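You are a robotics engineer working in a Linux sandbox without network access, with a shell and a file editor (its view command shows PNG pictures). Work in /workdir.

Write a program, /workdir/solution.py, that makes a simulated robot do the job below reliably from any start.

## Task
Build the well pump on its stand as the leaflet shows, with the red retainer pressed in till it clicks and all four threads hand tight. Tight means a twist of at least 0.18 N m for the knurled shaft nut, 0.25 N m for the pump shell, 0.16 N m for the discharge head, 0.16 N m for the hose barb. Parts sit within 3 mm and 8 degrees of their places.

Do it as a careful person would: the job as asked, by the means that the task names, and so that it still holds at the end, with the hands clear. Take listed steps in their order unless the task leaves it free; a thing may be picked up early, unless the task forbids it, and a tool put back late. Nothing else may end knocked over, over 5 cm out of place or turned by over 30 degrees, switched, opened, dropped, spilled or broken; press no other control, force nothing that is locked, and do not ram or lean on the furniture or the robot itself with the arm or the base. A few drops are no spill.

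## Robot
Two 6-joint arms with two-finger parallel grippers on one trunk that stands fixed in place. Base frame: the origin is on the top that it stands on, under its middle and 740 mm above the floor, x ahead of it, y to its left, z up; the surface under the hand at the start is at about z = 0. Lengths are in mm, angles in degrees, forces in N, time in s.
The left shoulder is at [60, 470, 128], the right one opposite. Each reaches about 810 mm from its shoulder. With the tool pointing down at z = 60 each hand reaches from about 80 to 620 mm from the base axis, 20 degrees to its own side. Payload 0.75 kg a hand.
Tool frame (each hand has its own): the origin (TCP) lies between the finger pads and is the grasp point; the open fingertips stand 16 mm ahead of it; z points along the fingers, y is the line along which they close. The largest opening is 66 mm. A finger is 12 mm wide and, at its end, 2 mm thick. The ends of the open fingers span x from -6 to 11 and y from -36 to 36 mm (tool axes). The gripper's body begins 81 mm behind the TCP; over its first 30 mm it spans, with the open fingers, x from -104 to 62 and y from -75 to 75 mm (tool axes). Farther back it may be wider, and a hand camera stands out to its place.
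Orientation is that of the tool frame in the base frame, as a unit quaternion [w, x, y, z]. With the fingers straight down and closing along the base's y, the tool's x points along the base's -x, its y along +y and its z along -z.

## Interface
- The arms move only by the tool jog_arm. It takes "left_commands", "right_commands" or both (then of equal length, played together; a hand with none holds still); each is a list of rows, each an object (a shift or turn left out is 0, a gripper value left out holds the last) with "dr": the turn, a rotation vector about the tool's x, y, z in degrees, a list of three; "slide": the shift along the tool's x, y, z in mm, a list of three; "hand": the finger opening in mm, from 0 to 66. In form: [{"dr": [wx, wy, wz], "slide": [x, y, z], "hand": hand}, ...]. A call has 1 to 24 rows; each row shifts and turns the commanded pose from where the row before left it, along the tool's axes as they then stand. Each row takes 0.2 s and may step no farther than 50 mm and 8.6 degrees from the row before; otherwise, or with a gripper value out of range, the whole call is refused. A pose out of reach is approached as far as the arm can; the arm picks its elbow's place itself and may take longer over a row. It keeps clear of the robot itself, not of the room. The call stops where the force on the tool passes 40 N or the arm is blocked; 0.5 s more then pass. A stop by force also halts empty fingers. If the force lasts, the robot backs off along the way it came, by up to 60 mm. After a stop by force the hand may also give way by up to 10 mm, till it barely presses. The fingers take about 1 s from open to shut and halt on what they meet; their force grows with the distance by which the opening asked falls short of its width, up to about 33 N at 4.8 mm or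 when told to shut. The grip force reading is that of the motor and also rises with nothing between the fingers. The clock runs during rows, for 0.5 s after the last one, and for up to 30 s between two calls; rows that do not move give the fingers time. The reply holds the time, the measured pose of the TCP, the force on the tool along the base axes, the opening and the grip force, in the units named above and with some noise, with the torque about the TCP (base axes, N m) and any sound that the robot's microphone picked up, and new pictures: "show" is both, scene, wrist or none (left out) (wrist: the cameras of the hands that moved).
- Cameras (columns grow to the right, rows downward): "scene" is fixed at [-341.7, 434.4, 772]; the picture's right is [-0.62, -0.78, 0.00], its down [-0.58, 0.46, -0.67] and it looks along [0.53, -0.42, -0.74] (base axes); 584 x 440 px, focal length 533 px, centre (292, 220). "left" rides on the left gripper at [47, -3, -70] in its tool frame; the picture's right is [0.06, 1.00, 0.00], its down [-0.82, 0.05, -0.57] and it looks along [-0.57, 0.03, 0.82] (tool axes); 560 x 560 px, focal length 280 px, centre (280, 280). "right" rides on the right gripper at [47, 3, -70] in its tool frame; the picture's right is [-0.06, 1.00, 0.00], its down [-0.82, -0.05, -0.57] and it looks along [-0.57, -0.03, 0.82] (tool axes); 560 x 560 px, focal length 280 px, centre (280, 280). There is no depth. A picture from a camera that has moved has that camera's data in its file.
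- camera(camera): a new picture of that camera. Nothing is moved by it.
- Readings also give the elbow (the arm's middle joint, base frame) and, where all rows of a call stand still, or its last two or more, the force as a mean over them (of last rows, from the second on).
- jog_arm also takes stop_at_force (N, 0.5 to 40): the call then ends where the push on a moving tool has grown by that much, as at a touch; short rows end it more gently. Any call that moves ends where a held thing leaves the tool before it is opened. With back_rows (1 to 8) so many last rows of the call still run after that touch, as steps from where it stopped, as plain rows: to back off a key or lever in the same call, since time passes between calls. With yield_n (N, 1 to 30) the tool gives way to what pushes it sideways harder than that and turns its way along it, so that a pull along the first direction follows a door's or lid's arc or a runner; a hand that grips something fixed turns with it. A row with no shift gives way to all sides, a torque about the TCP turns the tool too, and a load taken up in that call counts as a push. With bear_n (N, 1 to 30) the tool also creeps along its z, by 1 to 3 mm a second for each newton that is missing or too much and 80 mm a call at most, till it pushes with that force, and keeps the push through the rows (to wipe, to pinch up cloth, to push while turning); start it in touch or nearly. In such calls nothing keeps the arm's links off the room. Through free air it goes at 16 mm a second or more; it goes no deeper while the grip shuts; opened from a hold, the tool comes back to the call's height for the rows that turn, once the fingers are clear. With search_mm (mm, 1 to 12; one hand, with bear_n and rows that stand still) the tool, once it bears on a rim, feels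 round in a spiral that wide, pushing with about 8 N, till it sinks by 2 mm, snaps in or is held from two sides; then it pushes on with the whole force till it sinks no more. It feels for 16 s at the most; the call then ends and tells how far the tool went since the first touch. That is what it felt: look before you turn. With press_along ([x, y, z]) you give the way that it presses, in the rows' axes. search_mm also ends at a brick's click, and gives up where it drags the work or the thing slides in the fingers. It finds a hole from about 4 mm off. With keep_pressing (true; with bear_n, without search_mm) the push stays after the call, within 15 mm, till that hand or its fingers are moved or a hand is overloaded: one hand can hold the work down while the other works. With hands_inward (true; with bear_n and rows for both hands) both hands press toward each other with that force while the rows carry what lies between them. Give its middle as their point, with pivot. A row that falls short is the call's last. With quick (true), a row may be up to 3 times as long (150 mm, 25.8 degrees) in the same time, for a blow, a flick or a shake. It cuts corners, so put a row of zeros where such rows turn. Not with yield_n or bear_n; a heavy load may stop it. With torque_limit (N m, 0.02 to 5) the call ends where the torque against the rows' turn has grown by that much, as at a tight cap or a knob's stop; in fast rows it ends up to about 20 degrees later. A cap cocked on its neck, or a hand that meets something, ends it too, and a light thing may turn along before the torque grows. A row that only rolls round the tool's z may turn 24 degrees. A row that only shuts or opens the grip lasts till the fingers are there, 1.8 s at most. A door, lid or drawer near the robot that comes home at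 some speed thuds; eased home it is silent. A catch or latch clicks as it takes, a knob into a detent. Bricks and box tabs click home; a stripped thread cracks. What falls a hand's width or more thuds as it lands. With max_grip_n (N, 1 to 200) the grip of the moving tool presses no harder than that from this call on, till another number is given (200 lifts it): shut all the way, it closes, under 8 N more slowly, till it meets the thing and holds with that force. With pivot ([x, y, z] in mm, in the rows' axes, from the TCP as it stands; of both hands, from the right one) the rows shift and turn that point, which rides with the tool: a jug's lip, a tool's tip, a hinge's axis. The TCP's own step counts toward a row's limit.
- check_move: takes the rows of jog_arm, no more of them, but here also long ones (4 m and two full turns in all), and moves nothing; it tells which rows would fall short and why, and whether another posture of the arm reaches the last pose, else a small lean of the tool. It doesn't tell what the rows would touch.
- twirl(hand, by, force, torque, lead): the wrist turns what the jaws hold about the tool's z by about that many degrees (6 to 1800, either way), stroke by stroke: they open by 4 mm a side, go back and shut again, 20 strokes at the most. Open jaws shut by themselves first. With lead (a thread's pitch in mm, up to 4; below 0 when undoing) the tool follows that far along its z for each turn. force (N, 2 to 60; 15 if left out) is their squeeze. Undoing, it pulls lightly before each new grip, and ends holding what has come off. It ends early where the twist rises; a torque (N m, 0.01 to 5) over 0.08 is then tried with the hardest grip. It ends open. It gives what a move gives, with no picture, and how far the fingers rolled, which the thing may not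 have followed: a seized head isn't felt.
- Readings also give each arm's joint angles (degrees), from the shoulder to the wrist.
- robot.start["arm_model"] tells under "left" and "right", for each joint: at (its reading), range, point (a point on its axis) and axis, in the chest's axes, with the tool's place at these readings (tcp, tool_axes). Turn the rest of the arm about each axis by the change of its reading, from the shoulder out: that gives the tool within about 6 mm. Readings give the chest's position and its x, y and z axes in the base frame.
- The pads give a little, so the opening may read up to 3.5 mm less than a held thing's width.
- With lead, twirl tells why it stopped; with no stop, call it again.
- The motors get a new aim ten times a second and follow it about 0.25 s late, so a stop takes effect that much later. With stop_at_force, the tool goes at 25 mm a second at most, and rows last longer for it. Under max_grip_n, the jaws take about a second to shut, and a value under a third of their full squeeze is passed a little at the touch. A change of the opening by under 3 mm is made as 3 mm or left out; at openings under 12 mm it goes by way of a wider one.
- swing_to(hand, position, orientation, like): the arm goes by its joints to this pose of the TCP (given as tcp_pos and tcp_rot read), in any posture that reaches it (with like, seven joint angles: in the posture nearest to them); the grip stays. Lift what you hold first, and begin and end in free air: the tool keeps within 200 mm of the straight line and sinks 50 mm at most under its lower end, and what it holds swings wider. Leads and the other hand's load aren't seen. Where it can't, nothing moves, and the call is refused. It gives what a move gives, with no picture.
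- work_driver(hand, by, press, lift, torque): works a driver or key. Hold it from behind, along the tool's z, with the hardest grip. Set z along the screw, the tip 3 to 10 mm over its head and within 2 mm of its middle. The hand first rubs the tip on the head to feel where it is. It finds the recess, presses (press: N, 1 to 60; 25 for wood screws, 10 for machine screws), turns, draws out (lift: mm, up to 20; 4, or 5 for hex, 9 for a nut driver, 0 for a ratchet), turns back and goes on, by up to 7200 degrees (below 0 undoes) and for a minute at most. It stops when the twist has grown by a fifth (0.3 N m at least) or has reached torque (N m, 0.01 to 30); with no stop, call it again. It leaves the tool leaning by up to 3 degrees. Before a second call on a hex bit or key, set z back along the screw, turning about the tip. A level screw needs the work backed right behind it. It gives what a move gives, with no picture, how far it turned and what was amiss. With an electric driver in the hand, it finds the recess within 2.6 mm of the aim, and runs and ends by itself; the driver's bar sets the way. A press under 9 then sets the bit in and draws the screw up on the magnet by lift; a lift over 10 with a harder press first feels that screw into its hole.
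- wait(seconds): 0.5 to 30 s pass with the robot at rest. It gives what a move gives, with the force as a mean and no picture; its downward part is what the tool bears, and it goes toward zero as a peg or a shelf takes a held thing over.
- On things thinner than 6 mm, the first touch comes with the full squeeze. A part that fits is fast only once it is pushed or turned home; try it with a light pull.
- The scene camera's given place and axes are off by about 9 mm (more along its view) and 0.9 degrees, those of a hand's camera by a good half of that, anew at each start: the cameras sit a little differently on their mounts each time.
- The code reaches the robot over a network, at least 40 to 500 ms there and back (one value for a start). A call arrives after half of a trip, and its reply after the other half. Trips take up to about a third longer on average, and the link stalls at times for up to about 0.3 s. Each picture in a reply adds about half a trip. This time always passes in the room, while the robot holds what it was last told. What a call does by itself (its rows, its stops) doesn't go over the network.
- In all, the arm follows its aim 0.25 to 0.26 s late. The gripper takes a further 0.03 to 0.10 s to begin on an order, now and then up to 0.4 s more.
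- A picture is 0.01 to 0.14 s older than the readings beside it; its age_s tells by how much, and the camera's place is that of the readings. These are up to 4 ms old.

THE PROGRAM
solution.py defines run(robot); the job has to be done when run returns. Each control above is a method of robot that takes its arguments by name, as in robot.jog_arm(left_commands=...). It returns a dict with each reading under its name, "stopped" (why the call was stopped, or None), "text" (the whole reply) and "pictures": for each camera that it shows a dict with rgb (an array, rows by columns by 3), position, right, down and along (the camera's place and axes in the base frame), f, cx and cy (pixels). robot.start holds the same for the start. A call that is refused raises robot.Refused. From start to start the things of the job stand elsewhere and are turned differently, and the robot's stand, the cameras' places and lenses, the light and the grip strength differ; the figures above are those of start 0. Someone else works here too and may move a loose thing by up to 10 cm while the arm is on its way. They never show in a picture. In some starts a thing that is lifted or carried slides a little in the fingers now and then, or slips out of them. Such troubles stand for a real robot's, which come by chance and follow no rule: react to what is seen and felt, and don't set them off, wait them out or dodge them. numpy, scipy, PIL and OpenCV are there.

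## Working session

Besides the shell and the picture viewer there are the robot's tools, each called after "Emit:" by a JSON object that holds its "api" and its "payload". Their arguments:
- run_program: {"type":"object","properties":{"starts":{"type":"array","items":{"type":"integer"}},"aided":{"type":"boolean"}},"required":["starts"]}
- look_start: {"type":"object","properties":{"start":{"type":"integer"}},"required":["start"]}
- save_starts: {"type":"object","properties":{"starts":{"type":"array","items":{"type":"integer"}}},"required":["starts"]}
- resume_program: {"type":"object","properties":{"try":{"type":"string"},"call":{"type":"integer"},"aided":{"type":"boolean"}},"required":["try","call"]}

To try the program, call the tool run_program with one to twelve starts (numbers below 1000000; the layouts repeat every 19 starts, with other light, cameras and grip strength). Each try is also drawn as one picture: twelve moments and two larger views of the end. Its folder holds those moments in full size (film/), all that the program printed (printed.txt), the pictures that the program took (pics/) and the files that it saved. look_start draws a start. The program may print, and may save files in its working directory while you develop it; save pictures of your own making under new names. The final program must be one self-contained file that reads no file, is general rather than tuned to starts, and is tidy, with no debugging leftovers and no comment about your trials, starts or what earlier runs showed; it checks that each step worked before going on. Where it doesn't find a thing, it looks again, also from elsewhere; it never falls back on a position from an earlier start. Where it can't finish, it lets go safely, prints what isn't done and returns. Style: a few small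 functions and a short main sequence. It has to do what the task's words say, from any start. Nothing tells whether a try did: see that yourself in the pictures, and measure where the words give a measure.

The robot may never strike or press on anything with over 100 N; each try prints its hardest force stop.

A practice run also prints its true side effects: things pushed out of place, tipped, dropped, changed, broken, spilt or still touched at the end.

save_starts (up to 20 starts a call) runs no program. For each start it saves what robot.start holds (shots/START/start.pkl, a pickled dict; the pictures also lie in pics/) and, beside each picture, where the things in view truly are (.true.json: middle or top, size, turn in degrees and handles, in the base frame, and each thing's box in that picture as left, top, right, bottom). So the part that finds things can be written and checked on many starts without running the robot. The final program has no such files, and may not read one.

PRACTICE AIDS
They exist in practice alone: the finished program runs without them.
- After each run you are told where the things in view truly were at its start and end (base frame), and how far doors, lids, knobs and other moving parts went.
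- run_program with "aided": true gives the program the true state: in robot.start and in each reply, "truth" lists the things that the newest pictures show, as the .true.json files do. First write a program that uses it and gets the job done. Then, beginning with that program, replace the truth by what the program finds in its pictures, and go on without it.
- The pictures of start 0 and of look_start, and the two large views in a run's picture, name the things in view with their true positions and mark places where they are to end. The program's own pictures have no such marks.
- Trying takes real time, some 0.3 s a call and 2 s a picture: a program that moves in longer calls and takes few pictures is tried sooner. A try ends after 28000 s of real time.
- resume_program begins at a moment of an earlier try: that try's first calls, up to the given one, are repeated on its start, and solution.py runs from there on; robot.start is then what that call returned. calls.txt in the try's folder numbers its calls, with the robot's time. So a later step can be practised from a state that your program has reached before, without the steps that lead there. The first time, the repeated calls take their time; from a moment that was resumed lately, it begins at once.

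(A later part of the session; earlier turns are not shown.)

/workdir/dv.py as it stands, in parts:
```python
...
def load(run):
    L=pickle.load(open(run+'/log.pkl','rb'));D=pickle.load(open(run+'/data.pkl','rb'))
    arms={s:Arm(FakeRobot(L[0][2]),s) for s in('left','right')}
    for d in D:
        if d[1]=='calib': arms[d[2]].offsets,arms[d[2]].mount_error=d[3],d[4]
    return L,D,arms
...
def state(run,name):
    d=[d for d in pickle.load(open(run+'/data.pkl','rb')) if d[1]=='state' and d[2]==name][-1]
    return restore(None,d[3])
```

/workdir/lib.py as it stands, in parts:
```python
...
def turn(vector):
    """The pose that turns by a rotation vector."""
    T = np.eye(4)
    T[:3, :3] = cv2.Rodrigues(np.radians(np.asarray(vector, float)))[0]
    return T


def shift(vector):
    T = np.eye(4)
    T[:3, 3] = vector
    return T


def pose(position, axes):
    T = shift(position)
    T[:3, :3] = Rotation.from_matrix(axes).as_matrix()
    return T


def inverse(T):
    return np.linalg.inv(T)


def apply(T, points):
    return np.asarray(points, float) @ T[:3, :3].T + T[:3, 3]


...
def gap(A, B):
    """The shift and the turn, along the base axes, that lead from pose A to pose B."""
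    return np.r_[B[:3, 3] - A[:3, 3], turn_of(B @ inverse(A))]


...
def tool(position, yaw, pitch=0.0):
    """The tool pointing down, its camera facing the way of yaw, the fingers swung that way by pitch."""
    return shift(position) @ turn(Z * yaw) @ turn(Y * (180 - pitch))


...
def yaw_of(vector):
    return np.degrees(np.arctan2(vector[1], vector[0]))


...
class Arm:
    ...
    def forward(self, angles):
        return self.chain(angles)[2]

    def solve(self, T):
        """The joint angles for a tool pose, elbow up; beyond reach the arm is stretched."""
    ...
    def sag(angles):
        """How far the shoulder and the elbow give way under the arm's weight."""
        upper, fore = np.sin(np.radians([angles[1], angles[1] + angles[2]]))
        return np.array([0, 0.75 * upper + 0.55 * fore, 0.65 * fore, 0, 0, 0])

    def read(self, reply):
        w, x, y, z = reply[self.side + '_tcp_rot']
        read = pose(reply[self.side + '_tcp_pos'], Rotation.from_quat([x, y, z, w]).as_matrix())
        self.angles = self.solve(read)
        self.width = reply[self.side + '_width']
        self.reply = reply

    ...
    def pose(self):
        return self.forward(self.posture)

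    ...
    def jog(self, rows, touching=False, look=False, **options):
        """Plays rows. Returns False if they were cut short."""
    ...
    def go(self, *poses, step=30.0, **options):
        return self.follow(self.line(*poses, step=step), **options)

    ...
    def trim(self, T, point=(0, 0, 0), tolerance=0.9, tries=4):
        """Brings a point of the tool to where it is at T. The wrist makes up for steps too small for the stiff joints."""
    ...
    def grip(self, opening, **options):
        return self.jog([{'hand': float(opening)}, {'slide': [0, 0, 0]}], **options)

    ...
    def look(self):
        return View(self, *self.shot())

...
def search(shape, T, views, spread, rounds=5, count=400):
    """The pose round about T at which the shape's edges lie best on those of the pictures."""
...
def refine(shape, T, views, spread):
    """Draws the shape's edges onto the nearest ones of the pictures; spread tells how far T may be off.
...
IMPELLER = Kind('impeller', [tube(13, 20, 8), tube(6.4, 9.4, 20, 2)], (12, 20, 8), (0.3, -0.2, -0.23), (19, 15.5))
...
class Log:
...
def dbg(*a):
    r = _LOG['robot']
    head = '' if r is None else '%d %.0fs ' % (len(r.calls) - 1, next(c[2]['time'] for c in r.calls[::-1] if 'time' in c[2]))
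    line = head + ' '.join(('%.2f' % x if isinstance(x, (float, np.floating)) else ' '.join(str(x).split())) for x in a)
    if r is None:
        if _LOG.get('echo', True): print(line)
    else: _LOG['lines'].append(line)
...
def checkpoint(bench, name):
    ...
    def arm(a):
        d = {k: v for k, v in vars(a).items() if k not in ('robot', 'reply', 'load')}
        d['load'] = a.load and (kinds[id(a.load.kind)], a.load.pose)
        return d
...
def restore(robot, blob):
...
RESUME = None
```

```bash
cd /workdir && cat src/i_hand.py src/z_dev.py e3.py e5.py build.py dv.py
```

```text
# ---------------------------------------------------------------- picking and placing

PITCHES = (0, 10, 20, 30, 38, 45, 52)
HOVER = 45.0    # how high above a part the hand looks at it


def opening_for(kind):
    return min(kind.waist[0] + 15, FULL_OPEN)


def on_pump(arm, height, angle, held):
    """The tool's pose when what it holds stands on the pump's axis."""
    return arm.stand @ shift(Z * height) @ turn(Z * angle) @ inverse(held)


def fitting(bench, arm, kind, held, seat, angles):
    """The best way to bring a held part to its seat: the cost, the turn about the axis, the height to let go at."""
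    points, best = bench.obstacles(arm), (np.inf, 0, seat)
    for angle in angles:
        over = on_pump(arm, bench.top + 14, angle, held)
        above, roll = awkwardness(arm, [over], opening_for(kind), points), abs(arm.solve(over)[3]) / 4
        for slide in range(0, kind.slide + 1, 5):
            if above + roll + slide / 4 >= best[0]:
                break
            poses = [on_pump(arm, z, angle, held) for z in (seat + slide - 2, seat + slide + 25)]
            cost = max(above, awkwardness(arm, poses, opening_for(kind), points)) + roll + slide / 4
            best = min(best, (cost, angle, seat + slide))
    return best


def taking(bench, arm, part, grip):
    """What it costs to take a part with this grip."""
    T = part.pose @ grip
    poses = [T, shift(Z * HOVER) @ T]
    return awkwardness(arm, poses, opening_for(part.kind), bench.obstacles(arm, part)) + 10 * abs(T[2, 1])


def choose(bench, arm, kind, seat):
    """The part of this kind and the grip with which it comes to its seat most easily."""
    options = []
    for pitch in PITCHES:
        fits = {yaw: fitting(bench, arm, kind, inverse(grip_on(kind, 0, pitch)), seat, [yaw])[0] for yaw in range(0, 360, 10)}
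        for part in (part for part in bench.parts if part.kind is kind):
            for yaw in fits:
                fit = min(cost for other, cost in fits.items() if (other - yaw) % kind.symmetry == 0)
                if fit < np.inf:
                    options.append((fit + taking(bench, arm, part, grip_on(kind, yaw, pitch)), yaw, pitch, part))
    cost, yaw, pitch, part = min(options, key=lambda option: option[0])
    dbg('choose', kind.name, part.pose[:3, 3], cost, yaw, pitch)  #DBG
    if cost == np.inf:
        raise Trouble('the %s cannot be gripped' % kind.name)
    return part, grip_on(kind, yaw, pitch)


def look_at(arm, part, views, play):
    """Measures a loose part anew, with one more picture."""
    views.append(arm.look())
    shape = part.kind.shape
    T, support = refine(shape, search(shape, part.pose, views, [play, play, 1, 2, 2, 0]), views, [2, 2, 0.7, 1, 1, 0])
    dbg('look', part.kind.name, gap(part.pose, T), support)  #DBG
    if support < FOUND:
        raise Trouble('the %s is not where it was' % part.kind.name)
    part.pose = T


def pick(bench, arm, part, grip, force=15):
    kind, views = part.kind, []
    bench.travel(arm, shift(Z * HOVER) @ part.pose @ grip, hand=opening_for(kind), rest=2, look=True)
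    look_at(arm, part, views, 6)
    arm.go(part.pose @ grip, step=12, rest=2, look=True)
    look_at(arm, part, views, 2)
    arm.trim(part.pose @ grip, PADS, tolerance=1.0)
    if kind is IMPELLER:
        T = turned_to_socket(part.pose, views)
        part.pose = T @ turn(Z * 60 * round(turn_of(inverse(T) @ part.pose)[2] / 60))
    arm.grip(0, max_grip_n=force)
    dbg('gripped', arm.width, gap(arm.pose, part.pose @ grip))  #DBG
    bench.parts.remove(part)
    arm.load = Part(kind, inverse(arm.pose) @ part.pose)
    arm.load.pose[1, 3] -= apply(arm.load.pose, Z * kind.waist[1])[1]
    arm.go(shift(Z * HOVER) @ arm.pose, step=15)


def look_at_load(arm):
    """Measures the part in the fingers anew. Returns the view with that part left out."""
    view, load = arm.look(), arm.load
    shape, T = load.kind.shape, view.tool @ load.pose
    T, support = refine(shape, search(shape, T, [view], [2, 2, 2, 5, 5, 0]), [view], [1, 1, 1, 3, 3, 0])
    dbg('load', gap(load.pose, inverse(view.tool) @ T), support, arm.width)  #DBG
    if support < FOUND or abs(arm.width - load.kind.waist[0]) > 5:
        raise Trouble('the %s has slipped' % load.kind.name)
    load.pose = inverse(view.tool) @ T
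    view.cover(apply(T, shape.hull))
    return view


def look_at_stand(bench, arm, view):
    T = search(bench.pump, arm.stand, [view], [4, 4, 0, 0, 0, 2])
    T, support = refine(bench.pump, T, [view], [2, 2, 0, 0, 0, 1])
    dbg('stand', gap(arm.stand, T), support)  #DBG
    arm.stand = T


def lower(arm, T, step=3.0):
    """Goes down to a pose. Returns by how much the tool stays above it."""
    arm.go(T, step=step, touching=True, rest=2)
    dbg('lower', T[2, 3], gap(T, arm.pose), arm.reply[arm.side + '_contact_force'])  #DBG
    return gap(T, arm.pose)[2]


def fit(bench, arm, seat):
    """Brings the held part down the pump's axis to its seat, and lets go."""
    kind = arm.load.kind
    cost, angle, height = fitting(bench, arm, kind, arm.load.pose, seat, range(0, 360, kind.symmetry))
    dbg('fitting', cost, angle, height)  #DBG

    def at(z):
        return on_pump(arm, z, angle, arm.load.pose)

    bench.travel(arm, at(bench.top + 14), rest=2, look=True)
    look_at_stand(bench, arm, look_at_load(arm))
    for gate, depth in kind.gates(seat, bench.top):
        if gate + 4 < height:
            break
        arm.go(at(gate + 5), step=10)
        arm.trim(at(gate + 5), arm.load.pose[:3, 3])
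        arm.look()  #DBG
        end = max(gate - depth, height - 4)
        short = lower(arm, at(end)) - max(seat - end, 0)
        if short > 3:
            short = lower(arm, at(end - 4)) - 4 - max(seat - end, 0)
        if short > 3:
            look_at_load(arm)  #DBG
            arm.jog([{'slide': [0, 0, 0]}] * 2, touching=True, bear_n=4, search_mm=4, press_along=(-arm.pose[2, :3]).tolist())
            dbg('SEARCH', arm.reply['stopped'], arm.reply['text'].split('chest axes')[-1][50:], gap(at(end), arm.pose))  #DBG
            look_at_load(arm)  #DBG
            if gap(at(end), arm.pose)[2] - max(seat - end, 0) > 3:
                raise Trouble('the %s does not go on' % kind.name)
    if height < end:
        lower(arm, at(height), step=8)
    look_at_load(arm)  #DBG
    arm.grip(opening_for(kind))
    arm.load = None
    arm.go(arm.pose @ shift(-30 * Z), step=10, rest=2, look=True)
    view = arm.look()
    bench.add(kind, seat)
    look_at_stand(bench, arm, view)
    place = arm.stand @ shift(Z * seat)
    T, support = refine(kind.shape, search(kind.shape, place, [view], [1, 1, 6, 3, 3, 0]), [view], [0.5, 0.5, 3, 2, 2, 0])
    dbg('SEAT', kind.name, gap(place, T), support)  #DBG

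import pickle, traceback, time
np.set_printoptions(precision=2, suppress=True, linewidth=220)
class Log:
    def __init__(s, robot):
        s._r = robot; s.start = robot.start; s.Refused = robot.Refused; s.calls = [('start', {}, robot.start)]
    def __getattr__(s, n):
        f = getattr(s._r, n)
        def g(**k):
            r = f(**k); s.calls.append((n, k, r)); return r
        return g
_LOG = {'robot': None, 'lines': [], 'data': []}
def dbg(*a):
    r = _LOG['robot']
    head = '' if r is None else '%d %.0fs ' % (len(r.calls) - 1, next(c[2]['time'] for c in r.calls[::-1] if 'time' in c[2]))
    line = head + ' '.join(('%.2f' % x if isinstance(x, (float, np.floating)) else ' '.join(str(x).split())) for x in a)
    if r is None:
        if _LOG.get('echo', True): print(line)
    else: _LOG['lines'].append(line)
def keep(*a):
    r = _LOG['robot']
    if r is not None: _LOG['data'].append((len(r.calls) - 1,) + a)
def logged(main):
    def run(robot):
        robot = _LOG['robot'] = Log(robot); _LOG['lines'].clear(); _LOG['data'].clear()
        try: main(robot)
        except Exception:
            dbg(traceback.format_exc()); print(traceback.format_exc()[-600:])
        finally:
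            open('dbg.txt', 'w').write('\n'.join(_LOG['lines']) + '\n')
            pickle.dump(robot.calls, open('log.pkl', 'wb')); pickle.dump(_LOG['data'], open('data.pkl', 'wb'))
    return run
def checkpoint(bench, name):
    kinds = {id(v): k for k, v in globals().items() if isinstance(v, Kind)}
    def arm(a):
        d = {k: v for k, v in vars(a).items() if k not in ('robot', 'reply', 'load')}
        d['load'] = a.load and (kinds[id(a.load.kind)], a.load.pose)
        return d
    rest = {k: v for k, v in vars(bench).items() if k not in ('left', 'right', 'parts', 'built', 'pump')}
    state = dict(left=arm(bench.left), right=arm(bench.right), parts=[(kinds[id(p.kind)], p.pose) for p in bench.parts],
                 built=[(kinds[id(k)], z) for k, z in bench.built], rest=rest)
    keep('state', name, pickle.dumps(state)); dbg('=====', name)
def restore(robot, blob):
    state, g = pickle.loads(blob), globals()
    bench = object.__new__(Bench); vars(bench).update(state['rest'])
    for side in ('left', 'right'):
        a = object.__new__(Arm); vars(a).update(state[side]); a.robot = robot; a.reply = {}
        a.load = a.load and Part(g[a.load[0]], a.load[1]); setattr(bench, side, a)
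    bench.parts = [Part(g[k], T) for k, T in state['parts']]
    bench.built = [(g[k], z) for k, z in state['built']]; bench.pump = pump_shape(bench.built)
    return bench
RESUME = None
def begin(bench):
    for arm in (bench.left, bench.right):
        arm.go(shift([-20, 0, 25]) @ arm.pose, tool([200, 260 * arm.sign, 250], 0, 0))
    for arm in (bench.right, bench.left):
        dbg('missing', [k.name for k in survey(bench, arm)])
def put(side, kind, seat, park=False):
    def step(bench):
        arm = getattr(bench, side)
        pick(bench, arm, *choose(bench, arm, kind, seat))
        fit(bench, arm, seat)
        if park: bench.park(arm)
    return step
STEPS = [('survey', begin), ('screen', put('right', SCREEN, 18, True))]
for k in range(5):
    STEPS += [('imp%d' % k, put('left', IMPELLER, 59 + 20 * k)), ('dif%d' % k, put('left', DIFFUSER, 55 + 20 * k))]
STEPS += [('sleeve', put('left', SLEEVE, 159, True))]
def run(robot):
    bench = restore(robot, RESUME[1]) if RESUME else Bench(robot)
    first = [n for n, _ in STEPS].index(RESUME[0]) if RESUME else 0
    for name, step in STEPS[first:]:
        if name != 'survey': checkpoint(bench, name)
        step(bench)
    checkpoint(bench, 'end')
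def run(robot):
    r = robot.jog_arm(left_commands=[{'hand': 30}, {'slide': [0, 0, 0]}], show='wrist')
    for k in range(3):
        dbg([t for t in r['truth'] if t['name'] == 'impeller' and abs(t['centre'][1] + 36) < 10])
        robot.wait(seconds=2); r = robot.camera(camera='left')
"""build.py [extra.py [RUNDIR checkpoint]] | final"""
import sys,glob,re,pickle,zlib,base64
def source(extra=None,final=False):
    s=''.join(open(f).read() for f in sorted(glob.glob('/workdir/src/[a-y]_*.py')))
    if final: return ''.join(l for l in s.splitlines(True) if not l.rstrip().endswith('#DBG'))
    s+=open('/workdir/src/z_dev.py').read()
    if extra and extra!='-': s+='\n'+open(extra).read()
    return s
if __name__=='__main__':
    a=sys.argv[1] if len(sys.argv)>1 else None
    s=source(final=True) if a=='final' else source(a)+'\nrun = logged(run)\n'
    if len(sys.argv)>3:
        d=[d for d in pickle.load(open(sys.argv[2]+'/data.pkl','rb')) if d[1]=='state' and d[2]==sys.argv[3]][-1]
        s+='import zlib,base64\nRESUME=(%r,zlib.decompress(base64.b64decode(%r)))\n'%(d[2],base64.b64encode(zlib.compress(d[3])))
        print('resume at call',d[0])
    compile(s,'solution.py','exec');open('/workdir/solution.py','w').write(s);open('/workdir/lib.py','w').write(source())
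"""offline helpers"""
import pickle,sys,json,glob,re
import lib
from lib import *
class FakeRobot:
    def __init__(s,start): s.start=start
def load(run):
    L=pickle.load(open(run+'/log.pkl','rb'));D=pickle.load(open(run+'/data.pkl','rb'))
    arms={s:Arm(FakeRobot(L[0][2]),s) for s in('left','right')}
    for d in D:
        if d[1]=='calib': arms[d[2]].offsets,arms[d[2]].mount_error=d[3],d[4]
    return L,D,arms
class Lazy:
    def __init__(s,*a): s.a=a
    def __call__(s): return View(*s.a)
def shots(L,arm,lo=1,hi=1e9):
    out={};arm.angles=np.zeros(6)
    for i,(n,k,r) in enumerate(L):
        if arm.side+'_tcp_pos' in r: arm.read(r)
        if lo<=i<=hi and arm.side in r.get('pictures',{}): out[i]=Lazy(arm,arm.angles.copy(),arm.width,r['pictures'][arm.side])
    return out
def truth(s):
    T={}
    for f in glob.glob(f'shots/{s}/pics/*.true.json'):
        for t in json.load(open(f))['things']: T[(t['name'],tuple(t['centre']))]=t
    return list(T.values())
def crop(view,shape,T,size=300,draw=True,pad=1.3,others=()):
    c=apply(T,[0,0,shape.height/2]);u=view.project(c);R=np.hypot(shape.radius,shape.height/2)*pad*view.f/max(((c-view.eye)@view.camera[:3,2]),30)
    s=size/2/R;M=np.array([[-s,0,size/2+s*u[0]],[0,-s,size/2+s*u[1]]])
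    im=cv2.warpAffine(view.rgb,M,(size,size),flags=cv2.INTER_CUBIC)[...,::-1].copy()
    if draw:
        for sh,TT,col in ((shape,T,(0,255,0)),)+tuple(others):
          for v,p,n in sightings(sh,TT,[view]):
            for q in v.project(p+TT[:3,3])@M[:,:2].T+M[:,2]: cv2.circle(im,tuple((q*16).round().astype(int)),10,col,-1,cv2.LINE_AA,4)
    return im
def label(im,t): cv2.putText(im,t,(3,14),0,.45,(0,0,0),3);cv2.putText(im,t,(3,14),0,.45,(255,255,255),1);return im
def tile(ims,cols,out='tmp/m.png'):
    h=max(i.shape[0] for i in ims);w=max(i.shape[1] for i in ims);W=np.zeros((h*((len(ims)+cols-1)//cols),w*cols,3),np.uint8)
    for j,i in enumerate(ims): W[h*(j//cols):h*(j//cols)+i.shape[0],w*(j%cols):w*(j%cols)+i.shape[1]]=i
    cv2.imwrite(out,W)
def plane(v,o,a,b,ra,rb,s,grid=10):
    A,B=np.meshgrid(np.arange(ra[0],ra[1],1/s),np.arange(rb[1],rb[0],-1/s))
    uv=v.project(np.array(o)+A[...,None]*a+B[...,None]*b).astype(np.float32)
    im=cv2.remap(v.rgb,uv[...,0],uv[...,1],cv2.INTER_CUBIC)[...,::-1].copy()
    if grid:
        for g in range(-500,500,grid):
            if ra[0]<g<ra[1]: x=int(round((g-ra[0])*s));im[::4,x]=(0,255,0);cv2.putText(im,str(g),(x-8,10),0,.35,(0,255,255))
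            if rb[0]<g<rb[1]: y=int(round((rb[1]-g)*s));im[y,::4]=(0,255,0);cv2.putText(im,str(g),(0,y+3),0,.35,(0,255,255))
    return im
def sideview(v,T,r,z0,z1,s,grid=5):
    d=v.eye-T[:3,3];a=np.cross(T[:3,2],d);a/=length(a);return plane(v,T[:3,3],a,T[:3,2],(-r,r),(z0,z1),s,grid)
def state(run,name):
    d=[d for d in pickle.load(open(run+'/data.pkl','rb')) if d[1]=='state' and d[2]==name][-1]
    return restore(None,d[3])
```

View /workdir/start0/pics/000_scene.png

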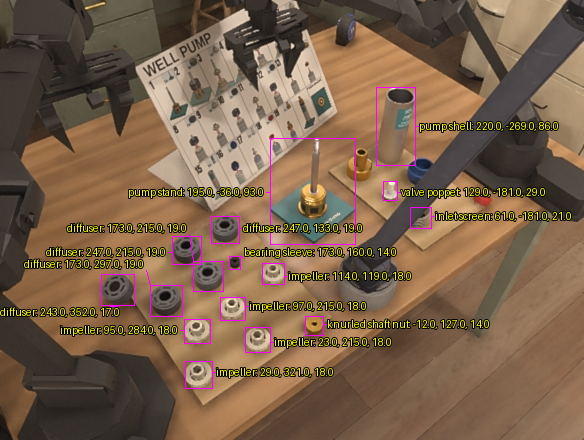

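```bash
cd /workdir && cat e4.py; cat runs/014_start0/dbg.txt | cut -c1-260; cat runs/015_start0/dbg.txt; cat runs/014_start0/calls.txt | tail -30 | cut -c1-200; ls runs/015_start0 runs/015_start0/*/
```

```text
PITCHES = (20,); IMPELLER.slide = 45
def run(robot):
    bench = restore(robot, RESUME[1]); arm = bench.left
    pick(bench, arm, *choose(bench, arm, IMPELLER, 59), force=60)
    cost, angle, height = fitting(bench, arm, IMPELLER, arm.load.pose, 59, range(0, 360, 60))
    at = lambda z, d=(0, 0, 0), s=(0, 0, 0): on_pump(arm, z, angle, arm.load.pose @ inverse(shift(s) @ turn(d)))
    bench.travel(arm, at(200), rest=2, look=True)
    look_at_stand(bench, arm, look_at_load(arm))
    arm.go(at(193), step=10); arm.trim(at(193), arm.load.pose[:3, 3], 1.5)
    arm.go(at(162), step=5); arm.trim(at(162), arm.load.pose[:3, 3], 0.6); look_at_load(arm)
    checkpoint(bench, 'over')
    def tell(t):
        P = inverse(arm.stand) @ arm.pose @ arm.load.pose
        dbg(t, P[:3, 3], turn_of(turn(-Z * angle) @ P), arm.reply.get('left_mean force'), arm.reply['left_ft_torque'], arm.reply['stopped'] or '')
        return P[2, 3]
    down = -arm.pose[2, :3]; still = [{'slide': [0, 0, 0]}]
    def step(d): arm.jog([{'slide': (down * d).tolist()}] + still * 3, touching=True); return tell('step %d' % d)
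    for k in range(9): step(2)
    for k in range(8): step(-2)
    look_at_load(arm)
    for f in (3, 6, 10, 15, 20, 28):
        arm.jog(still * 10, touching=True, bear_n=f, yield_n=1, press_along=down.tolist())
        if tell('bear %d' % f) < 125: break
    look_at_load(arm); tell('now')
0 103s choose impeller [114.45 121. 9.77] 12.62 160 20
0 103s route 0
1 108s look impeller [ 0.05 -0.67 0.3 -0.46 0.17 -0. ] 0.60
2 110s look impeller [-0.47 -0.16 -0.71 0.45 0.27 -0. ] 0.58
2 110s trim [-1.16 -0.52 -1.27] [0.68 0.34 0.42]
3 111s trim [-1.07 1.35 -0.75] [ 0.08 -0.15 -0.19]
4 112s trim [ 0.37 -0.99 1.14] [ 0.03 -0.28 0.07]
5 113s trim [ 0.47 -1.19 1.43] [ 0.03 -0.29 0.07]
7 115s gripped 17.40 [-1.7 0.46 -0.76 -0.15 0.05 1.16]
8 116s route 11
9 120s load [-0.32 0.52 0.52 0.44 -0.1 -0.13] 0.59 17.40
9 120s stand [ 0.14 0.37 -0. 0. -0. -0.02] 0.62
10 122s trim [-0.13 -0.89 3.35] [-0.36 -0.22 -0.29]
11 122s trim [ 0.86 1.42 -0.15] [ 0.03 -0.16 0.2 ]
12 124s trim [0. 0.87 2.7 ] [-0.31 0.37 0.2 ]
13 125s trim [-0.09 0.68 2.47] [-0.02 -0.31 -0.04]
14 126s trim [ 0.62 -2.03 3.29] [-0.84 -0.39 0.27]
15 127s trim [ 0.5 -0.27 2.79] [-0.31 -0.52 -0.02]
16 128s trim [-1.41 0.53 1.95] [-0.14 -0.06 0.07]
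18 129s load [ 0.5 -0.22 -0.55 0.21 1.58 -0.06] 0.65 17.40
18 129s ===== over
19 131s step 2 [ 0.13 0.44 159.1 ] [-0.16 -1.65 0.04] [0.58, -3.49, 0.57] [0.04, 0.02, 0.04] 
20 132s step 2 [ -0.02 0.5 157.99] [-0.05 -1.62 0.01] [0.6, -3.48, 0.87] [0.06, -0.02, 0.01] 
21 133s step 2 [ 1.23 -1.28 155.83] [ 0. -2.16 -0.55] [-0.14, -1.1, -0.32] [-0.02, -0.05, -0.01] 
22 135s step 2 [ 1.07 -0.64 156.15] [ 0.07 -1.9 -0.45] [-0.18, -0.16, 0.08] [0.09, 0.02, 0.01] 
23 136s step 2 [ 0.74 0.13 154.76] [ 0.12 -1.65 -0.46] [0.46, -2.23, 1.15] [0.06, -0.02, 0.02] 
24 138s step 2 [ 0.85 -0.12 153.05] [ 0.15 -1.76 -0.47] [0.2, -2.13, 1.65] [0.07, 0.0, 0.0] 
25 139s step 2 [ 0.68 0.09 152.75] [ 0.22 -1.61 -0.55] [0.39, -1.17, 4.75] [0.07, 0.02, 0.04] 
26 140s step 2 [ 0.32 -0.02 152.17] [ 0.21 -1.49 -0.45] [-0.05, -0.93, 4.81] [0.13, 0.08, 0.02] 
27 142s step 2 [ 0.24 0.09 151.27] [ 0.21 -1.49 -0.46] [0.03, -0.38, 6.37] [0.18, 0.02, 0.03] 
28 143s step -2 [ 0.21 0.13 151.28] [ 0.18 -1.38 -0.45] [0.07, -1.3, 2.9] [0.05, 0.02, 0.03] 
29 144s step -2 [ 0.21 0.13 151.28] [ 0.18 -1.38 -0.45] [-0.23, -0.99, -0.18] [-0.12, -0.04, 0.04] 
30 146s step -2 [ 0.3 -0.23 151.27] [ 0.22 -1.51 -0.39] [0.56, -1.48, -3.15] [-0.16, -0.09, 0.03] 
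31 147s step -2 [ 0.41 -1.18 151.65] [ 0.15 -1.76 -0.48] [-0.01, -1.4, -5.42] [-0.21, -0.07, 0.08] 
32 148s step -2 [ 0.42 -1.84 151.84] [-0. -2.04 -0.47] [-0.12, -0.88, -6.69] [-0.17, -0.07, 0.05] 
33 150s step -2 [ 0.74 -2. 154.43] [-0.05 -2.29 -0.45] [-0.46, 0.97, -2.29] [0.0, -0.01, 0.02] 
34 151s step -2 [ 0.69 -2.3 155.53] [-0.05 -2.31 -0.38] [-0.92, 1.74, -1.91] [-0.08, 0.02, 0.02] 
35 152s step -2 [ 0.54 -3. 156.42] [-0.09 -2.56 -0.38] [-0.56, 1.14, -1.38] [-0.05, 0.0, 0.06] 
36 152s load [-1.18 -0.19 0.93 0.02 -2.49 0.06] 0.56 17.70
37 155s bear 3 [ 0.42 0.91 149.57] [ 1.19 0.59 -0.48] [-0.2, -0.63, 2.76] [0.16, 0.06, 0.06] 
38 158s bear 6 [ 0.48 0.92 148.59] [ 1.23 0.84 -0.49] [-0.87, 1.17, 6.75] [0.2, 0.09, 0.04] 
39 160s bear 10 [ 0.12 1.54 146.74] [ 1.5 1.54 -0.65] [-0.89, 2.03, 9.25] [0.19, 0.07, 0.06] 
40 163s bear 15 [ 0.27 2.01 144.45] [ 1.98 2.87 -0.58] [-1.26, 4.32, 13.66] [0.15, 0.06, 0.01] 
41 165s bear 20 [ 0.26 2.18 138.08] [ 2.29 4.03 -0.51] [-1.18, 4.15, 17.03] [0.11, -0.03, 0.0] 
42 168s bear 28 [-0.04 2.17 94.59] [ 2.11 3.95 -0.65] [-0.73, 4.35, 16.67] [0.07, -0.01, 0.0] 
43 168s load [ 0.98 0.41 -1.97 -1.15 2.17 0.5 ] 0.41 17.40
43 168s Traceback (most recent call last): File "solution.py", line 999, in run try: main(robot) ~~~~^^^^^^^ File "solution.py", line 1050, in run look_at_load(arm); tell('now') ~~~~~~~~~~~~^^^^^ File "solution.py", line 914, in look_at_load raise Trouble('the
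1 169s [{'name': 'impeller', 'centre': [195.0, -36.0, 103.0], 'size': [39.0, 40.0, 20.0], 'yaw': 95.0, 'tilt': 1, 'foot_top_z': [93.0, 113.0]}]
3 172s [{'name': 'impeller', 'centre': [195.0, -36.0, 103.0], 'size': [39.0, 40.0, 20.0], 'yaw': 95.0, 'tilt': 1, 'foot_top_z': [93.0, 113.0]}]
5 174s [{'name': 'impeller', 'centre': [195.0, -36.0, 103.0], 'size': [39.0, 40.0, 20.0], 'yaw': 95.0, 'tilt': 1, 'foot_top_z': [93.0, 113.0]}]
54 126.4 s jog_arm
55 127.3 s jog_arm
56 128.3 s jog_arm
57 129.2 s jog_arm
58 129.3 s camera
59 130.7 s jog_arm
60 132.1 s jog_arm
61 133.4 s jog_arm
62 134.8 s jog_arm
63 136.1 s jog_arm
64 137.5 s jog_arm
65 138.8 s jog_arm
66 140.2 s jog_arm
67 141.6 s jog_arm
68 142.9 s jog_arm
69 144.3 s jog_arm
70 145.6 s jog_arm
71 147.0 s jog_arm
72 148.3 s jog_arm
73 149.7 s jog_arm
74 151.0 s jog_arm
75 152.4 s jog_arm
76 152.4 s camera
77 155.1 s jog_arm
78 157.6 s jog_arm
79 160.2 s jog_arm
80 162.7 s jog_arm
81 165.3 s jog_arm
82 167.8 s jog_arm
83 167.9 s camera
runs/015_start0:
calls.txt
data.pkl
dbg.txt
film
film.png
log.pkl
pics
printed.txt
solution.py

runs/015_start0/film/:
00_97s.png
01_103s.png
02_110s.png
03_116s.png
04_123s.png
05_129s.png
06_136s.png
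07_144s.png
08_152s.png
09_163s.png
10_172s.png
11_177s.png

runs/015_start0/pics/:
107_left.json
107_left.png
108_left.json
108_left.png
111_left.json
111_left.png
113_left.json
113_left.png
115_left.json
115_left.png
```

```bash
cd /workdir && cat > e5.py <<'E'
def run(robot):
    def tell(r): dbg([(t['centre'], t['yaw'], t.get('tilt'), t['foot_top_z']) for t in r['truth'] if t['name'] == 'impeller' and abs(t['centre'][1] + 36) < 10], r.get('left_contact_force'), r.get('left_tcp_pos'))
    r = robot.jog_arm(left_commands=[{'hand': 50}, {'slide': [0, 0, 0]}], show='wrist'); tell(r)
    r = robot.jog_arm(left_commands=[{'slide': [0, 0, -10]}] * 3 + [{'slide': [0, 0, 0]}], show='wrist'); tell(r)
    for k in range(2):
        robot.wait(seconds=2); r = robot.camera(camera='left'); tell(r)
E
python build.py e5.py
```

```text
(no output)
```

Emit:
{"api": "resume_program", "payload": {"try": "014_start0", "call": 83, "aided": true}}

```text
start 0: the program ran to its end; ended at 176 s after 6 calls; force stops 0; side effects: none; picture: runs/016_start0/film.png
truly, at the start (base frame, mm): pump stand middle [195.0, -36.0, 93.0], turned -82.0 degrees; impeller middle [95.0, 284.0, 18.0], turned 66.0 degrees; diffuser middle [243.0, 352.0, 17.0], turned 162.0 degrees; impeller middle [97.0, 215.0, 18.0], turned -90.0 degrees; diffuser middle [247.0, 215.0, 19.0], turned -90.0 degrees; impeller middle [114.0, 119.0, 18.0], turned 12.0 degrees; diffuser middle [247.0, 133.0, 19.0], turned -90.0 degrees; impeller middle [29.0, 321.0, 18.0], turned -173.0 degrees; diffuser middle [173.0, 297.0, 19.0], turned -90.0 degrees; impeller middle [23.0, 215.0, 18.0], turned -90.0 degrees; diffuser middle [173.0, 215.0, 19.0], turned -90.0 degrees; inlet screen middle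 [61.0, -181.0, 21.0], turned -61.0 degrees; bearing sleeve middle [173.0, 160.0, 14.0], turned 19.0 degrees; valve poppet middle [129.0, -181.0, 29.0], turned -89.0 degrees; knurled shaft nut middle [-12.0, 127.0, 14.0], turned 169.0 degrees; pump shell middle [220.0, -269.0, 86.0], turned -89.0 degrees
truly, at the end (base frame, mm): pump stand middle [195.0, -36.0, 93.0], turned -82.0 degrees; impeller middle [95.0, 284.0, 18.0], turned 66.0 degrees; diffuser middle [243.0, 352.0, 17.0], turned 162.0 degrees; impeller middle [97.0, 215.0, 18.0], turned -90.0 degrees; diffuser middle [247.0, 215.0, 19.0], turned -90.0 degrees; impeller middle [195.0, -36.0, 102.0], turned 98.0 degrees; diffuser middle [247.0, 133.0, 19.0], turned -90.0 degrees; impeller middle [29.0, 321.0, 18.0], turned -173.0 degrees; diffuser middle [173.0, 297.0, 19.0], turned -90.0 degrees; impeller middle [23.0, 215.0, 18.0], turned -90.0 degrees; diffuser middle [173.0, 215.0, 19.0], turned -90.0 degrees; inlet screen middle [195.0, -36.0, 31.0], turned -53.0 degrees; bearing sleeve middle [173.0, 160.0, 14.0], turned 19.0 degrees; valve poppet middle [129.0, -181.0, 29.0], turned -89.0 degrees; knurled shaft nut middle [-12.0, 127.0, 14.0], turned 169.0 degrees; pump shell middle [220.0, -269.0, 86.0], turned -89.0 degrees
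```

```bash
cd /workdir && cat runs/016_start0/dbg.txt; ls runs/016_start0/pics; cat runs/016_start0/printed.txt
```

```text
1 169s [([195.0, -36.0, 102.0], 96.0, 1, [92.0, 113.0])] [-2.1, 1.8, 12.4] [185.7, -34.7, 119.4]
2 171s [([195.0, -36.0, 102.0], 98.0, 2, [92.0, 113.0])] [1.4, -4.5, -0.7] [186.2, -18.6, 119.6]
4 173s [([195.0, -36.0, 102.0], 98.0, 2, [92.0, 113.0])] None None
6 176s [([195.0, -36.0, 102.0], 98.0, 2, [92.0, 113.0])] None None
108_left.json
108_left.png
109_left.json
109_left.png
110_left.json
110_left.png
112_left.json
112_left.png
114_left.json
114_left.png
```

View /workdir/runs/016_start0/film.png

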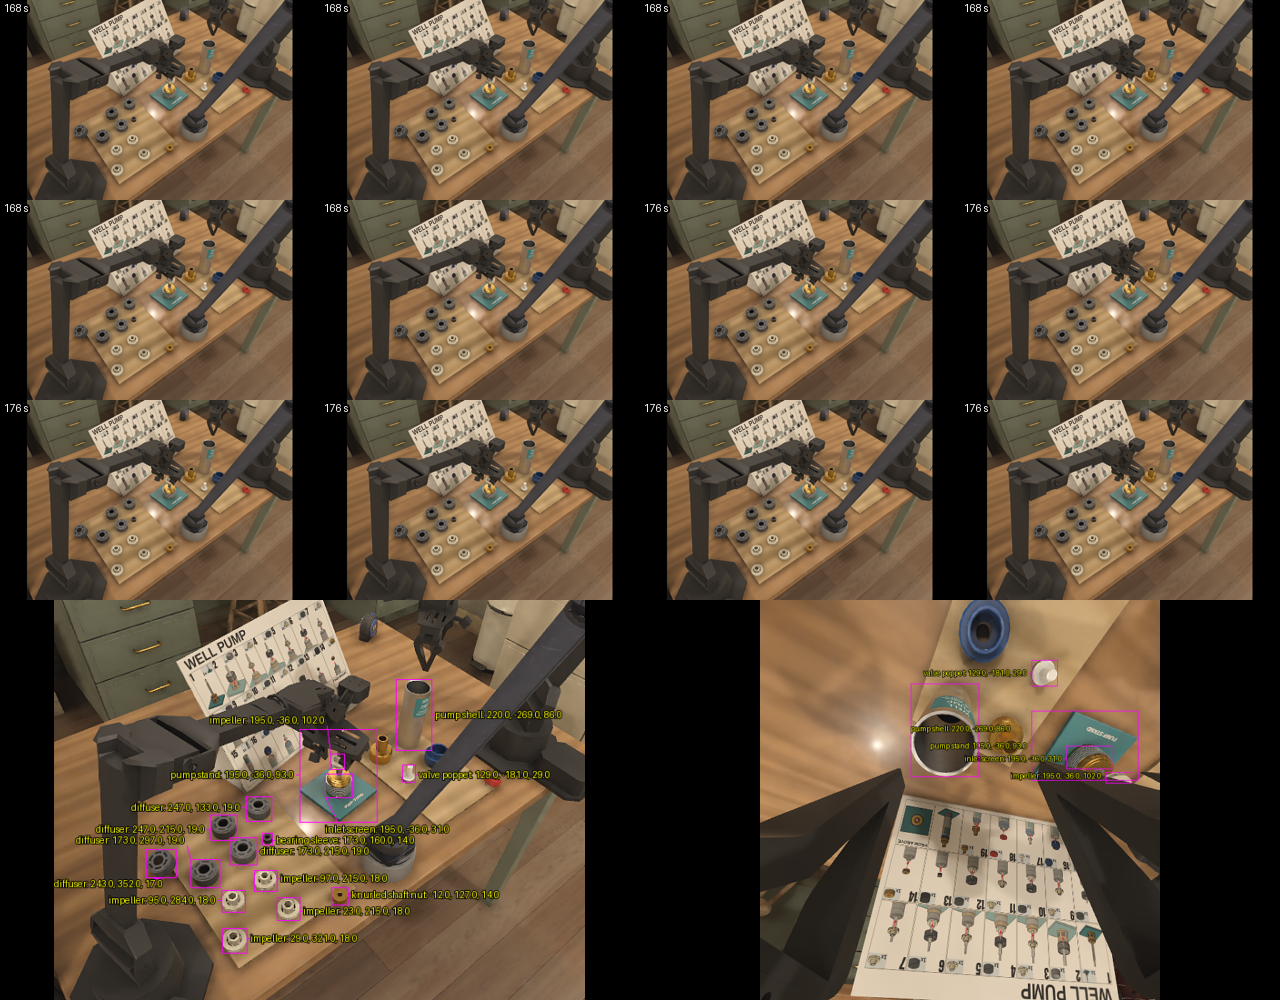

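```bash
cd /workdir && cat > e5.py <<'E'
def run(robot):
    bench = restore(robot, RESUME[1]); arm = bench.left; arm.load = None
    arm.read(robot.wait(seconds=0.5)); arm.command = arm.angles - arm.sag(arm.angles); arm.lag[:] = 0
    def tell(t):
        r = robot.camera(camera='scene')
        dbg(t, [(t['yaw'], t.get('tilt'), t['foot_top_z']) for t in r['truth'] if t['name'] == 'impeller' and abs(t['centre'][1] + 36) < 10], arm.reply.get('left_mean force'), apply(inverse(arm.stand) @ arm.pose, [3, 0, 15.5]), arm.width)
    S = arm.stand[:3, 3]; yaw = yaw_of(S - arm.shoulder)
    tell('start')
    at = lambda z, back=0, side=0: tool(S + Z * z, yaw, 45) @ shift([0, side, -back]) @ shift([-3, 0, -13.5])
    arm.go(shift(-turn(Z * yaw)[:3, 0] * 45) @ arm.pose, at(112, 25), at(112), step=12, rest=2, look=True)
    view = arm.look(); P = arm.stand @ shift(Z * 92)
    T, support = refine(IMPELLER.shape, search(IMPELLER.shape, P, [view], [2, 2, 2, 3, 3, 0]), [view], [1, 1, 1, 3, 3, 0]); dbg(gap(P, T), support)
    checkpoint(bench, 'near')
    arm.grip(27); arm.trim(at(107), [3, 0, 13.5]); tell('over')
    down = -arm.pose[2, :3]; still = [{'slide': [0, 0, 0]}]
    for k in range(14):
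        arm.jog([{'slide': (down * 2).tolist()}] + still * 3, touching=True); tell('step')
    arm.look()
E
python build.py e5.py runs/014_start0 over
```

```text
resume at call 18
```

Emit:
{"api": "resume_program", "payload": {"try": "016_start0", "call": 89, "aided": true}}

```text
start 0: the program ran to its end; ended at 206 s after 38 calls; force stops 0; side effects: wp impeller is still touched; picture: runs/017_start0/film.png
truly, at the start (base frame, mm): pump stand middle [195.0, -36.0, 93.0], turned -82.0 degrees; impeller middle [95.0, 284.0, 18.0], turned 66.0 degrees; diffuser middle [243.0, 352.0, 17.0], turned 162.0 degrees; impeller middle [97.0, 215.0, 18.0], turned -90.0 degrees; diffuser middle [247.0, 215.0, 19.0], turned -90.0 degrees; impeller middle [114.0, 119.0, 18.0], turned 12.0 degrees; diffuser middle [247.0, 133.0, 19.0], turned -90.0 degrees; impeller middle [29.0, 321.0, 18.0], turned -173.0 degrees; diffuser middle [173.0, 297.0, 19.0], turned -90.0 degrees; impeller middle [23.0, 215.0, 18.0], turned -90.0 degrees; diffuser middle [173.0, 215.0, 19.0], turned -90.0 degrees; inlet screen middle [61.0, -181.0, 21.0], turned -61.0 degrees; bearing sleeve middle [173.0, 160.0, 14.0], turned 19.0 degrees; valve poppet middle [129.0, -181.0, 29.0], turned -89.0 degrees; knurled shaft nut middle [-12.0, 127.0, 14.0], turned 169.0 degrees; pump shell middle [220.0, -269.0, 86.0], turned -89.0 degrees
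truly, at the end (base frame, mm): pump stand middle [195.0, -36.0, 93.0], turned -82.0 degrees; impeller middle [95.0, 284.0, 18.0], turned 66.0 degrees; diffuser middle [243.0, 352.0, 17.0], turned 162.0 degrees; impeller middle [97.0, 215.0, 18.0], turned -90.0 degrees; diffuser middle [247.0, 215.0, 19.0], turned -90.0 degrees; impeller middle [195.0, -36.0, 101.0], turned 97.0 degrees; diffuser middle [247.0, 133.0, 19.0], turned -90.0 degrees; impeller middle [29.0, 321.0, 18.0], turned -173.0 degrees; diffuser middle [173.0, 297.0, 19.0], turned -90.0 degrees; impeller middle [23.0, 215.0, 18.0], turned -90.0 degrees; diffuser middle [173.0, 215.0, 19.0], turned -90.0 degrees; inlet screen middle [195.0, -36.0, 31.0], turned -53.0 degrees; bearing sleeve middle [173.0, 160.0, 14.0], turned 19.0 degrees; valve poppet middle [129.0, -181.0, 29.0], turned -89.0 degrees; knurled shaft nut middle [-12.0, 127.0, 14.0], turned 169.0 degrees; pump shell middle [220.0, -269.0, 86.0], turned -89.0 degrees
```

```bash
cd /workdir && cat runs/017_start0/dbg.txt; ls runs/017_start0/pics | grep left
```

```text
2 177s start [(98.0, 2, [92.0, 113.0])] [0.65, -3.46, -0.58] [ 6.63 -16.51 102.63] 50.50
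3 180s [-0.34 -0.21 0.43 -1.11 1.17 0.02] 0.56
3 180s ===== near
4 182s trim [ -1.16 -2.37 -11.5 ] [ 0.47 -0.14 -0.2 ]
5 183s trim [-2.16 0.11 -0.13] [-0.15 -0.14 -0.12]
6 184s trim [-1.97 0.17 1.22] [ 0.05 -0.03 -0.34]
7 185s trim [-0.3 0.77 1.33] [ 0.12 -0.21 -0.16]
9 186s over [(98.0, 2, [92.0, 113.0])] None [ 0.08 2.11 104.27] 27.30
11 187s step [(98.0, 1, [92.0, 113.0])] [0.54, 0.04, 5.34] [ 3.01 1.9 103.96] 27.50
13 189s step [(98.0, 1, [92.0, 113.0])] [-0.1, 1.11, 6.36] [ 3.03 1.99 103.95] 27.30
15 190s step [(98.0, 1, [92.0, 112.0])] [-0.23, 3.02, 7.66] [ 3.03 2.11 103.87] 27.30
17 192s step [(98.0, 1, [92.0, 112.0])] [-0.52, 4.14, 9.21] [ 2.85 3.22 103.9 ] 27.30
19 193s step [(99.0, 1, [92.0, 113.0])] [-0.54, 5.38, 11.51] [ 2.84 3.85 103.78] 27.30
21 194s step [(99.0, 1, [92.0, 112.0])] [-1.36, 5.59, 12.24] [ 2.91 4. 103.61] 27.30
23 196s step [(98.0, 0, [92.0, 112.0])] [-0.29, 0.67, 10.99] [ 2.87 6.26 103.49] 27.50
25 197s step [(98.0, 0, [92.0, 112.0])] [-0.23, 3.48, 12.59] [ 2.82 6.72 103.43] 27.50
27 199s step [(98.0, 2, [91.0, 112.0])] [-0.18, 0.66, 13.21] [ 2.86 7.96 103.11] 27.50
29 200s step [(98.0, 2, [91.0, 112.0])] [0.43, -0.03, 13.53] [ 3.68 8.78 102.83] 27.50
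31 202s step [(98.0, 2, [91.0, 112.0])] [-0.04, -0.7, 13.89] [ 3.93 9.64 102.89] 27.50
33 203s step [(98.0, 2, [91.0, 112.0])] [-0.38, 2.76, 16.64] [ 4.1 9.85 102.7 ] 27.50
35 204s step [(98.0, 2, [91.0, 112.0])] [-1.21, 4.07, 16.88] [ 4. 9.9 102.63] 27.30
37 206s step [(98.0, 2, [90.0, 111.0])] [-0.98, 4.39, 17.77] [ 3.95 10.77 101.76] 27.80
115_left.json
115_left.png
119_left.json
119_left.png
154_left.json
154_left.png
```

```bash
cd /workdir
cat > t5.py <<'E'
from dv import *
L=pickle.load(open('runs/017_start0/log.pkl','rb')); arm=state('runs/014_start0','over').left
print(L[12][2]['text'])
arm.read(L[1][2]); C=arm.forward(arm.angles-arm.sag(arm.angles))
K=np.array([0.75,4.6,3.96,0.17,0.65,0.17])
A=[];B=[]
for n,k,r in L[2:]:
    if n!='jog_arm': continue
    for row in k['left_commands']: C=C@shift(row.get('slide',[0,0,0]))@turn(row.get('dr',[0,0,0]))
    arm.read(r); q=arm.angles; d=arm.solve(C)-q+arm.sag(q)
    J=np.array([gap(arm.forward(q),arm.forward(q+e*1e-2))*100 for e in np.eye(6)]); J[:,:3]*=180/np.pi/1000
    w=np.r_[r.get('left_mean force',r['left_contact_force']),r['left_ft_torque']]
    print(d, -J@w/K, w)
E
OMP_NUM_THREADS=1 python t5.py
```

```text
time: 188.6
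left_tcp_pos: [193.7, -28.4, 118.9]
left_tcp_rot: [0.297, 0.543, 0.747, -0.244]
left_contact_force: [-1.4, 1.0, 7.4]
left_mean force: [-0.1, 1.11, 6.36]
left_ft_torque: [0.01, 0.08, 0.01]
left_width: 27.3
left_grip_force: 0.1
left_joint angles: [74.8, 11.0, 0.0, 109.4, 1.6, 14.5, 1.4]
left_elbow: [90.0, 358.1, 410.9]
right_tcp_pos: [198.8, -256.4, 255.0]
right_tcp_rot: [0.016, -0.285, 0.958, 0.014]
right_contact_force: [-0.4, 0.0, -0.7]
right_mean force: [0.02, -0.05, -0.01]
right_ft_torque: [-0.02, -0.02, -0.01]
right_width: 65.8
right_grip_force: 0.1
right_joint angles: [57.0, -21.2, 0.0, 106.3, 0.0, 92.4, 23.8]
right_elbow: [30.8, -513.8, 429.0]
left joints allow a turn about the tool's z of: [180.0, -170.0]
chest position: [-0.1, -0.3, 128.0]
chest axes: [[1.0, 0.0, 0.0], [0.0, 1.0, 0.0], [0.0, 0.0, 1.0]]
[-0.01  1.43 -0.71  0.28 -0.86  0.19] [ 0.19 -0.01 -0.21  0.14 -0.66  0.08] [-1.04  2.55 -0.01  0.04  0.01  0.02]
[-0.02  1.45 -0.74  0.75 -0.5  -0.46] [ 0.37  0.02 -0.16  0.43 -0.59  0.25] [-1.22  2.23  0.34  0.07  0.06  0.02]
[-0.02  1.31 -0.63 -1.34 -0.51  1.7 ] [ 0.61 -0.04 -0.23  0.28 -0.74 -0.01] [-1.5   2.3  -0.1   0.08  0.05 -0.03]
[-0.72  1.23  0.29  0.77 -0.32 -0.62] [0.3  0.42 0.38 0.24 0.77 0.08] [-0.4  -0.2   3.8   0.04  0.03  0.  ]
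[-0.61  1.2   0.29 -0.81  0.24  1.55] [-0.76  0.41  0.54  0.12  1.36  0.39] [ 1.6  -2.    3.5  -0.06  0.03  0.05]
[-0.57  1.21  0.27 -1.14  0.29  2.25] [-0.78  0.53  0.69  0.02  1.71  0.28] [ 1.8  -2.4   4.6  -0.07  0.03  0.02]
[-0.25  1.46  0.3  -1.34 -0.02  2.21] [-0.38  0.61  0.56  0.42  1.29  0.46] [ 0.54  0.04  5.34 -0.09  0.08  0.01]
[-0.29  1.64  0.48 -1.05 -0.37  1.76] [-0.14  0.7   0.55  0.39  1.1   0.35] [-0.1   1.11  6.36  0.01  0.08  0.01]
[-0.26  1.82  0.59 -1.45 -0.58  2.15] [-0.4   0.84  0.54 -0.02  0.95  0.11] [-0.23  3.02  7.66  0.05  0.03  0.01]
[-0.37  1.89  0.77 -0.54 -0.56  1.11] [-0.43  1.01  0.61  0.2   1.02  0.3 ] [-0.52  4.14  9.21  0.06  0.06  0.03]
[-0.33  2.06  0.66 -0.88 -0.14  1.11] [-0.63  1.26  0.75 -0.13  1.28  0.07] [-0.54  5.38 11.51  0.09  0.02  0.02]
[-0.37  2.26  0.63 -0.49 -0.07  0.83] [-0.11  1.34  0.79 -0.07  1.33 -0.08] [-1.36  5.59 12.24  0.11  0.    0.01]
[-0.38  2.17  0.88 -0.23  0.27  0.61] [0.07 1.24 1.06 0.23 2.3  0.08] [-0.29  0.67 10.99  0.    0.02  0.  ]
[-0.33  2.33  0.96 -0.93  0.24  1.22] [-0.58  1.4   1.01  0.16  2.01  0.33] [-0.23  3.48 12.59  0.07  0.02  0.08]
[-0.36  2.39  0.92 -0.39  0.76  0.64] [-0.01  1.5   1.3   0.09  2.9  -0.01] [-0.18  0.66 13.21 -0.03 -0.02  0.01]
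[-0.23  2.47  1.13 -0.97  0.56  1.13] [-0.24  1.54  1.4  -0.3   3.15 -0.31] [ 0.43 -0.03 13.53 -0.02 -0.05 -0.03]
[-0.19  2.6   1.21 -1.17  0.68  1.46] [ 0.15  1.59  1.47 -0.13  3.36 -0.23] [-0.04 -0.7  13.89 -0.02 -0.06  0.  ]
[-0.21  2.78  1.27 -0.71  0.57  1.05] [-0.29  1.87  1.47 -0.13  3.14 -0.1 ] [-0.38  2.76 16.64  0.08 -0.04  0.04]
[-0.22  3.    1.29 -0.89  0.47  0.93] [-0.01  1.9   1.4  -0.21  2.95 -0.22] [-1.21  4.07 16.88  0.06 -0.1   0.07]
[-0.23  3.01  1.39 -0.81  0.56  0.87] [-0.27  2.01  1.47 -0.44  3.14 -0.33] [-0.98  4.39 17.77  0.07 -0.16  0.11]
```

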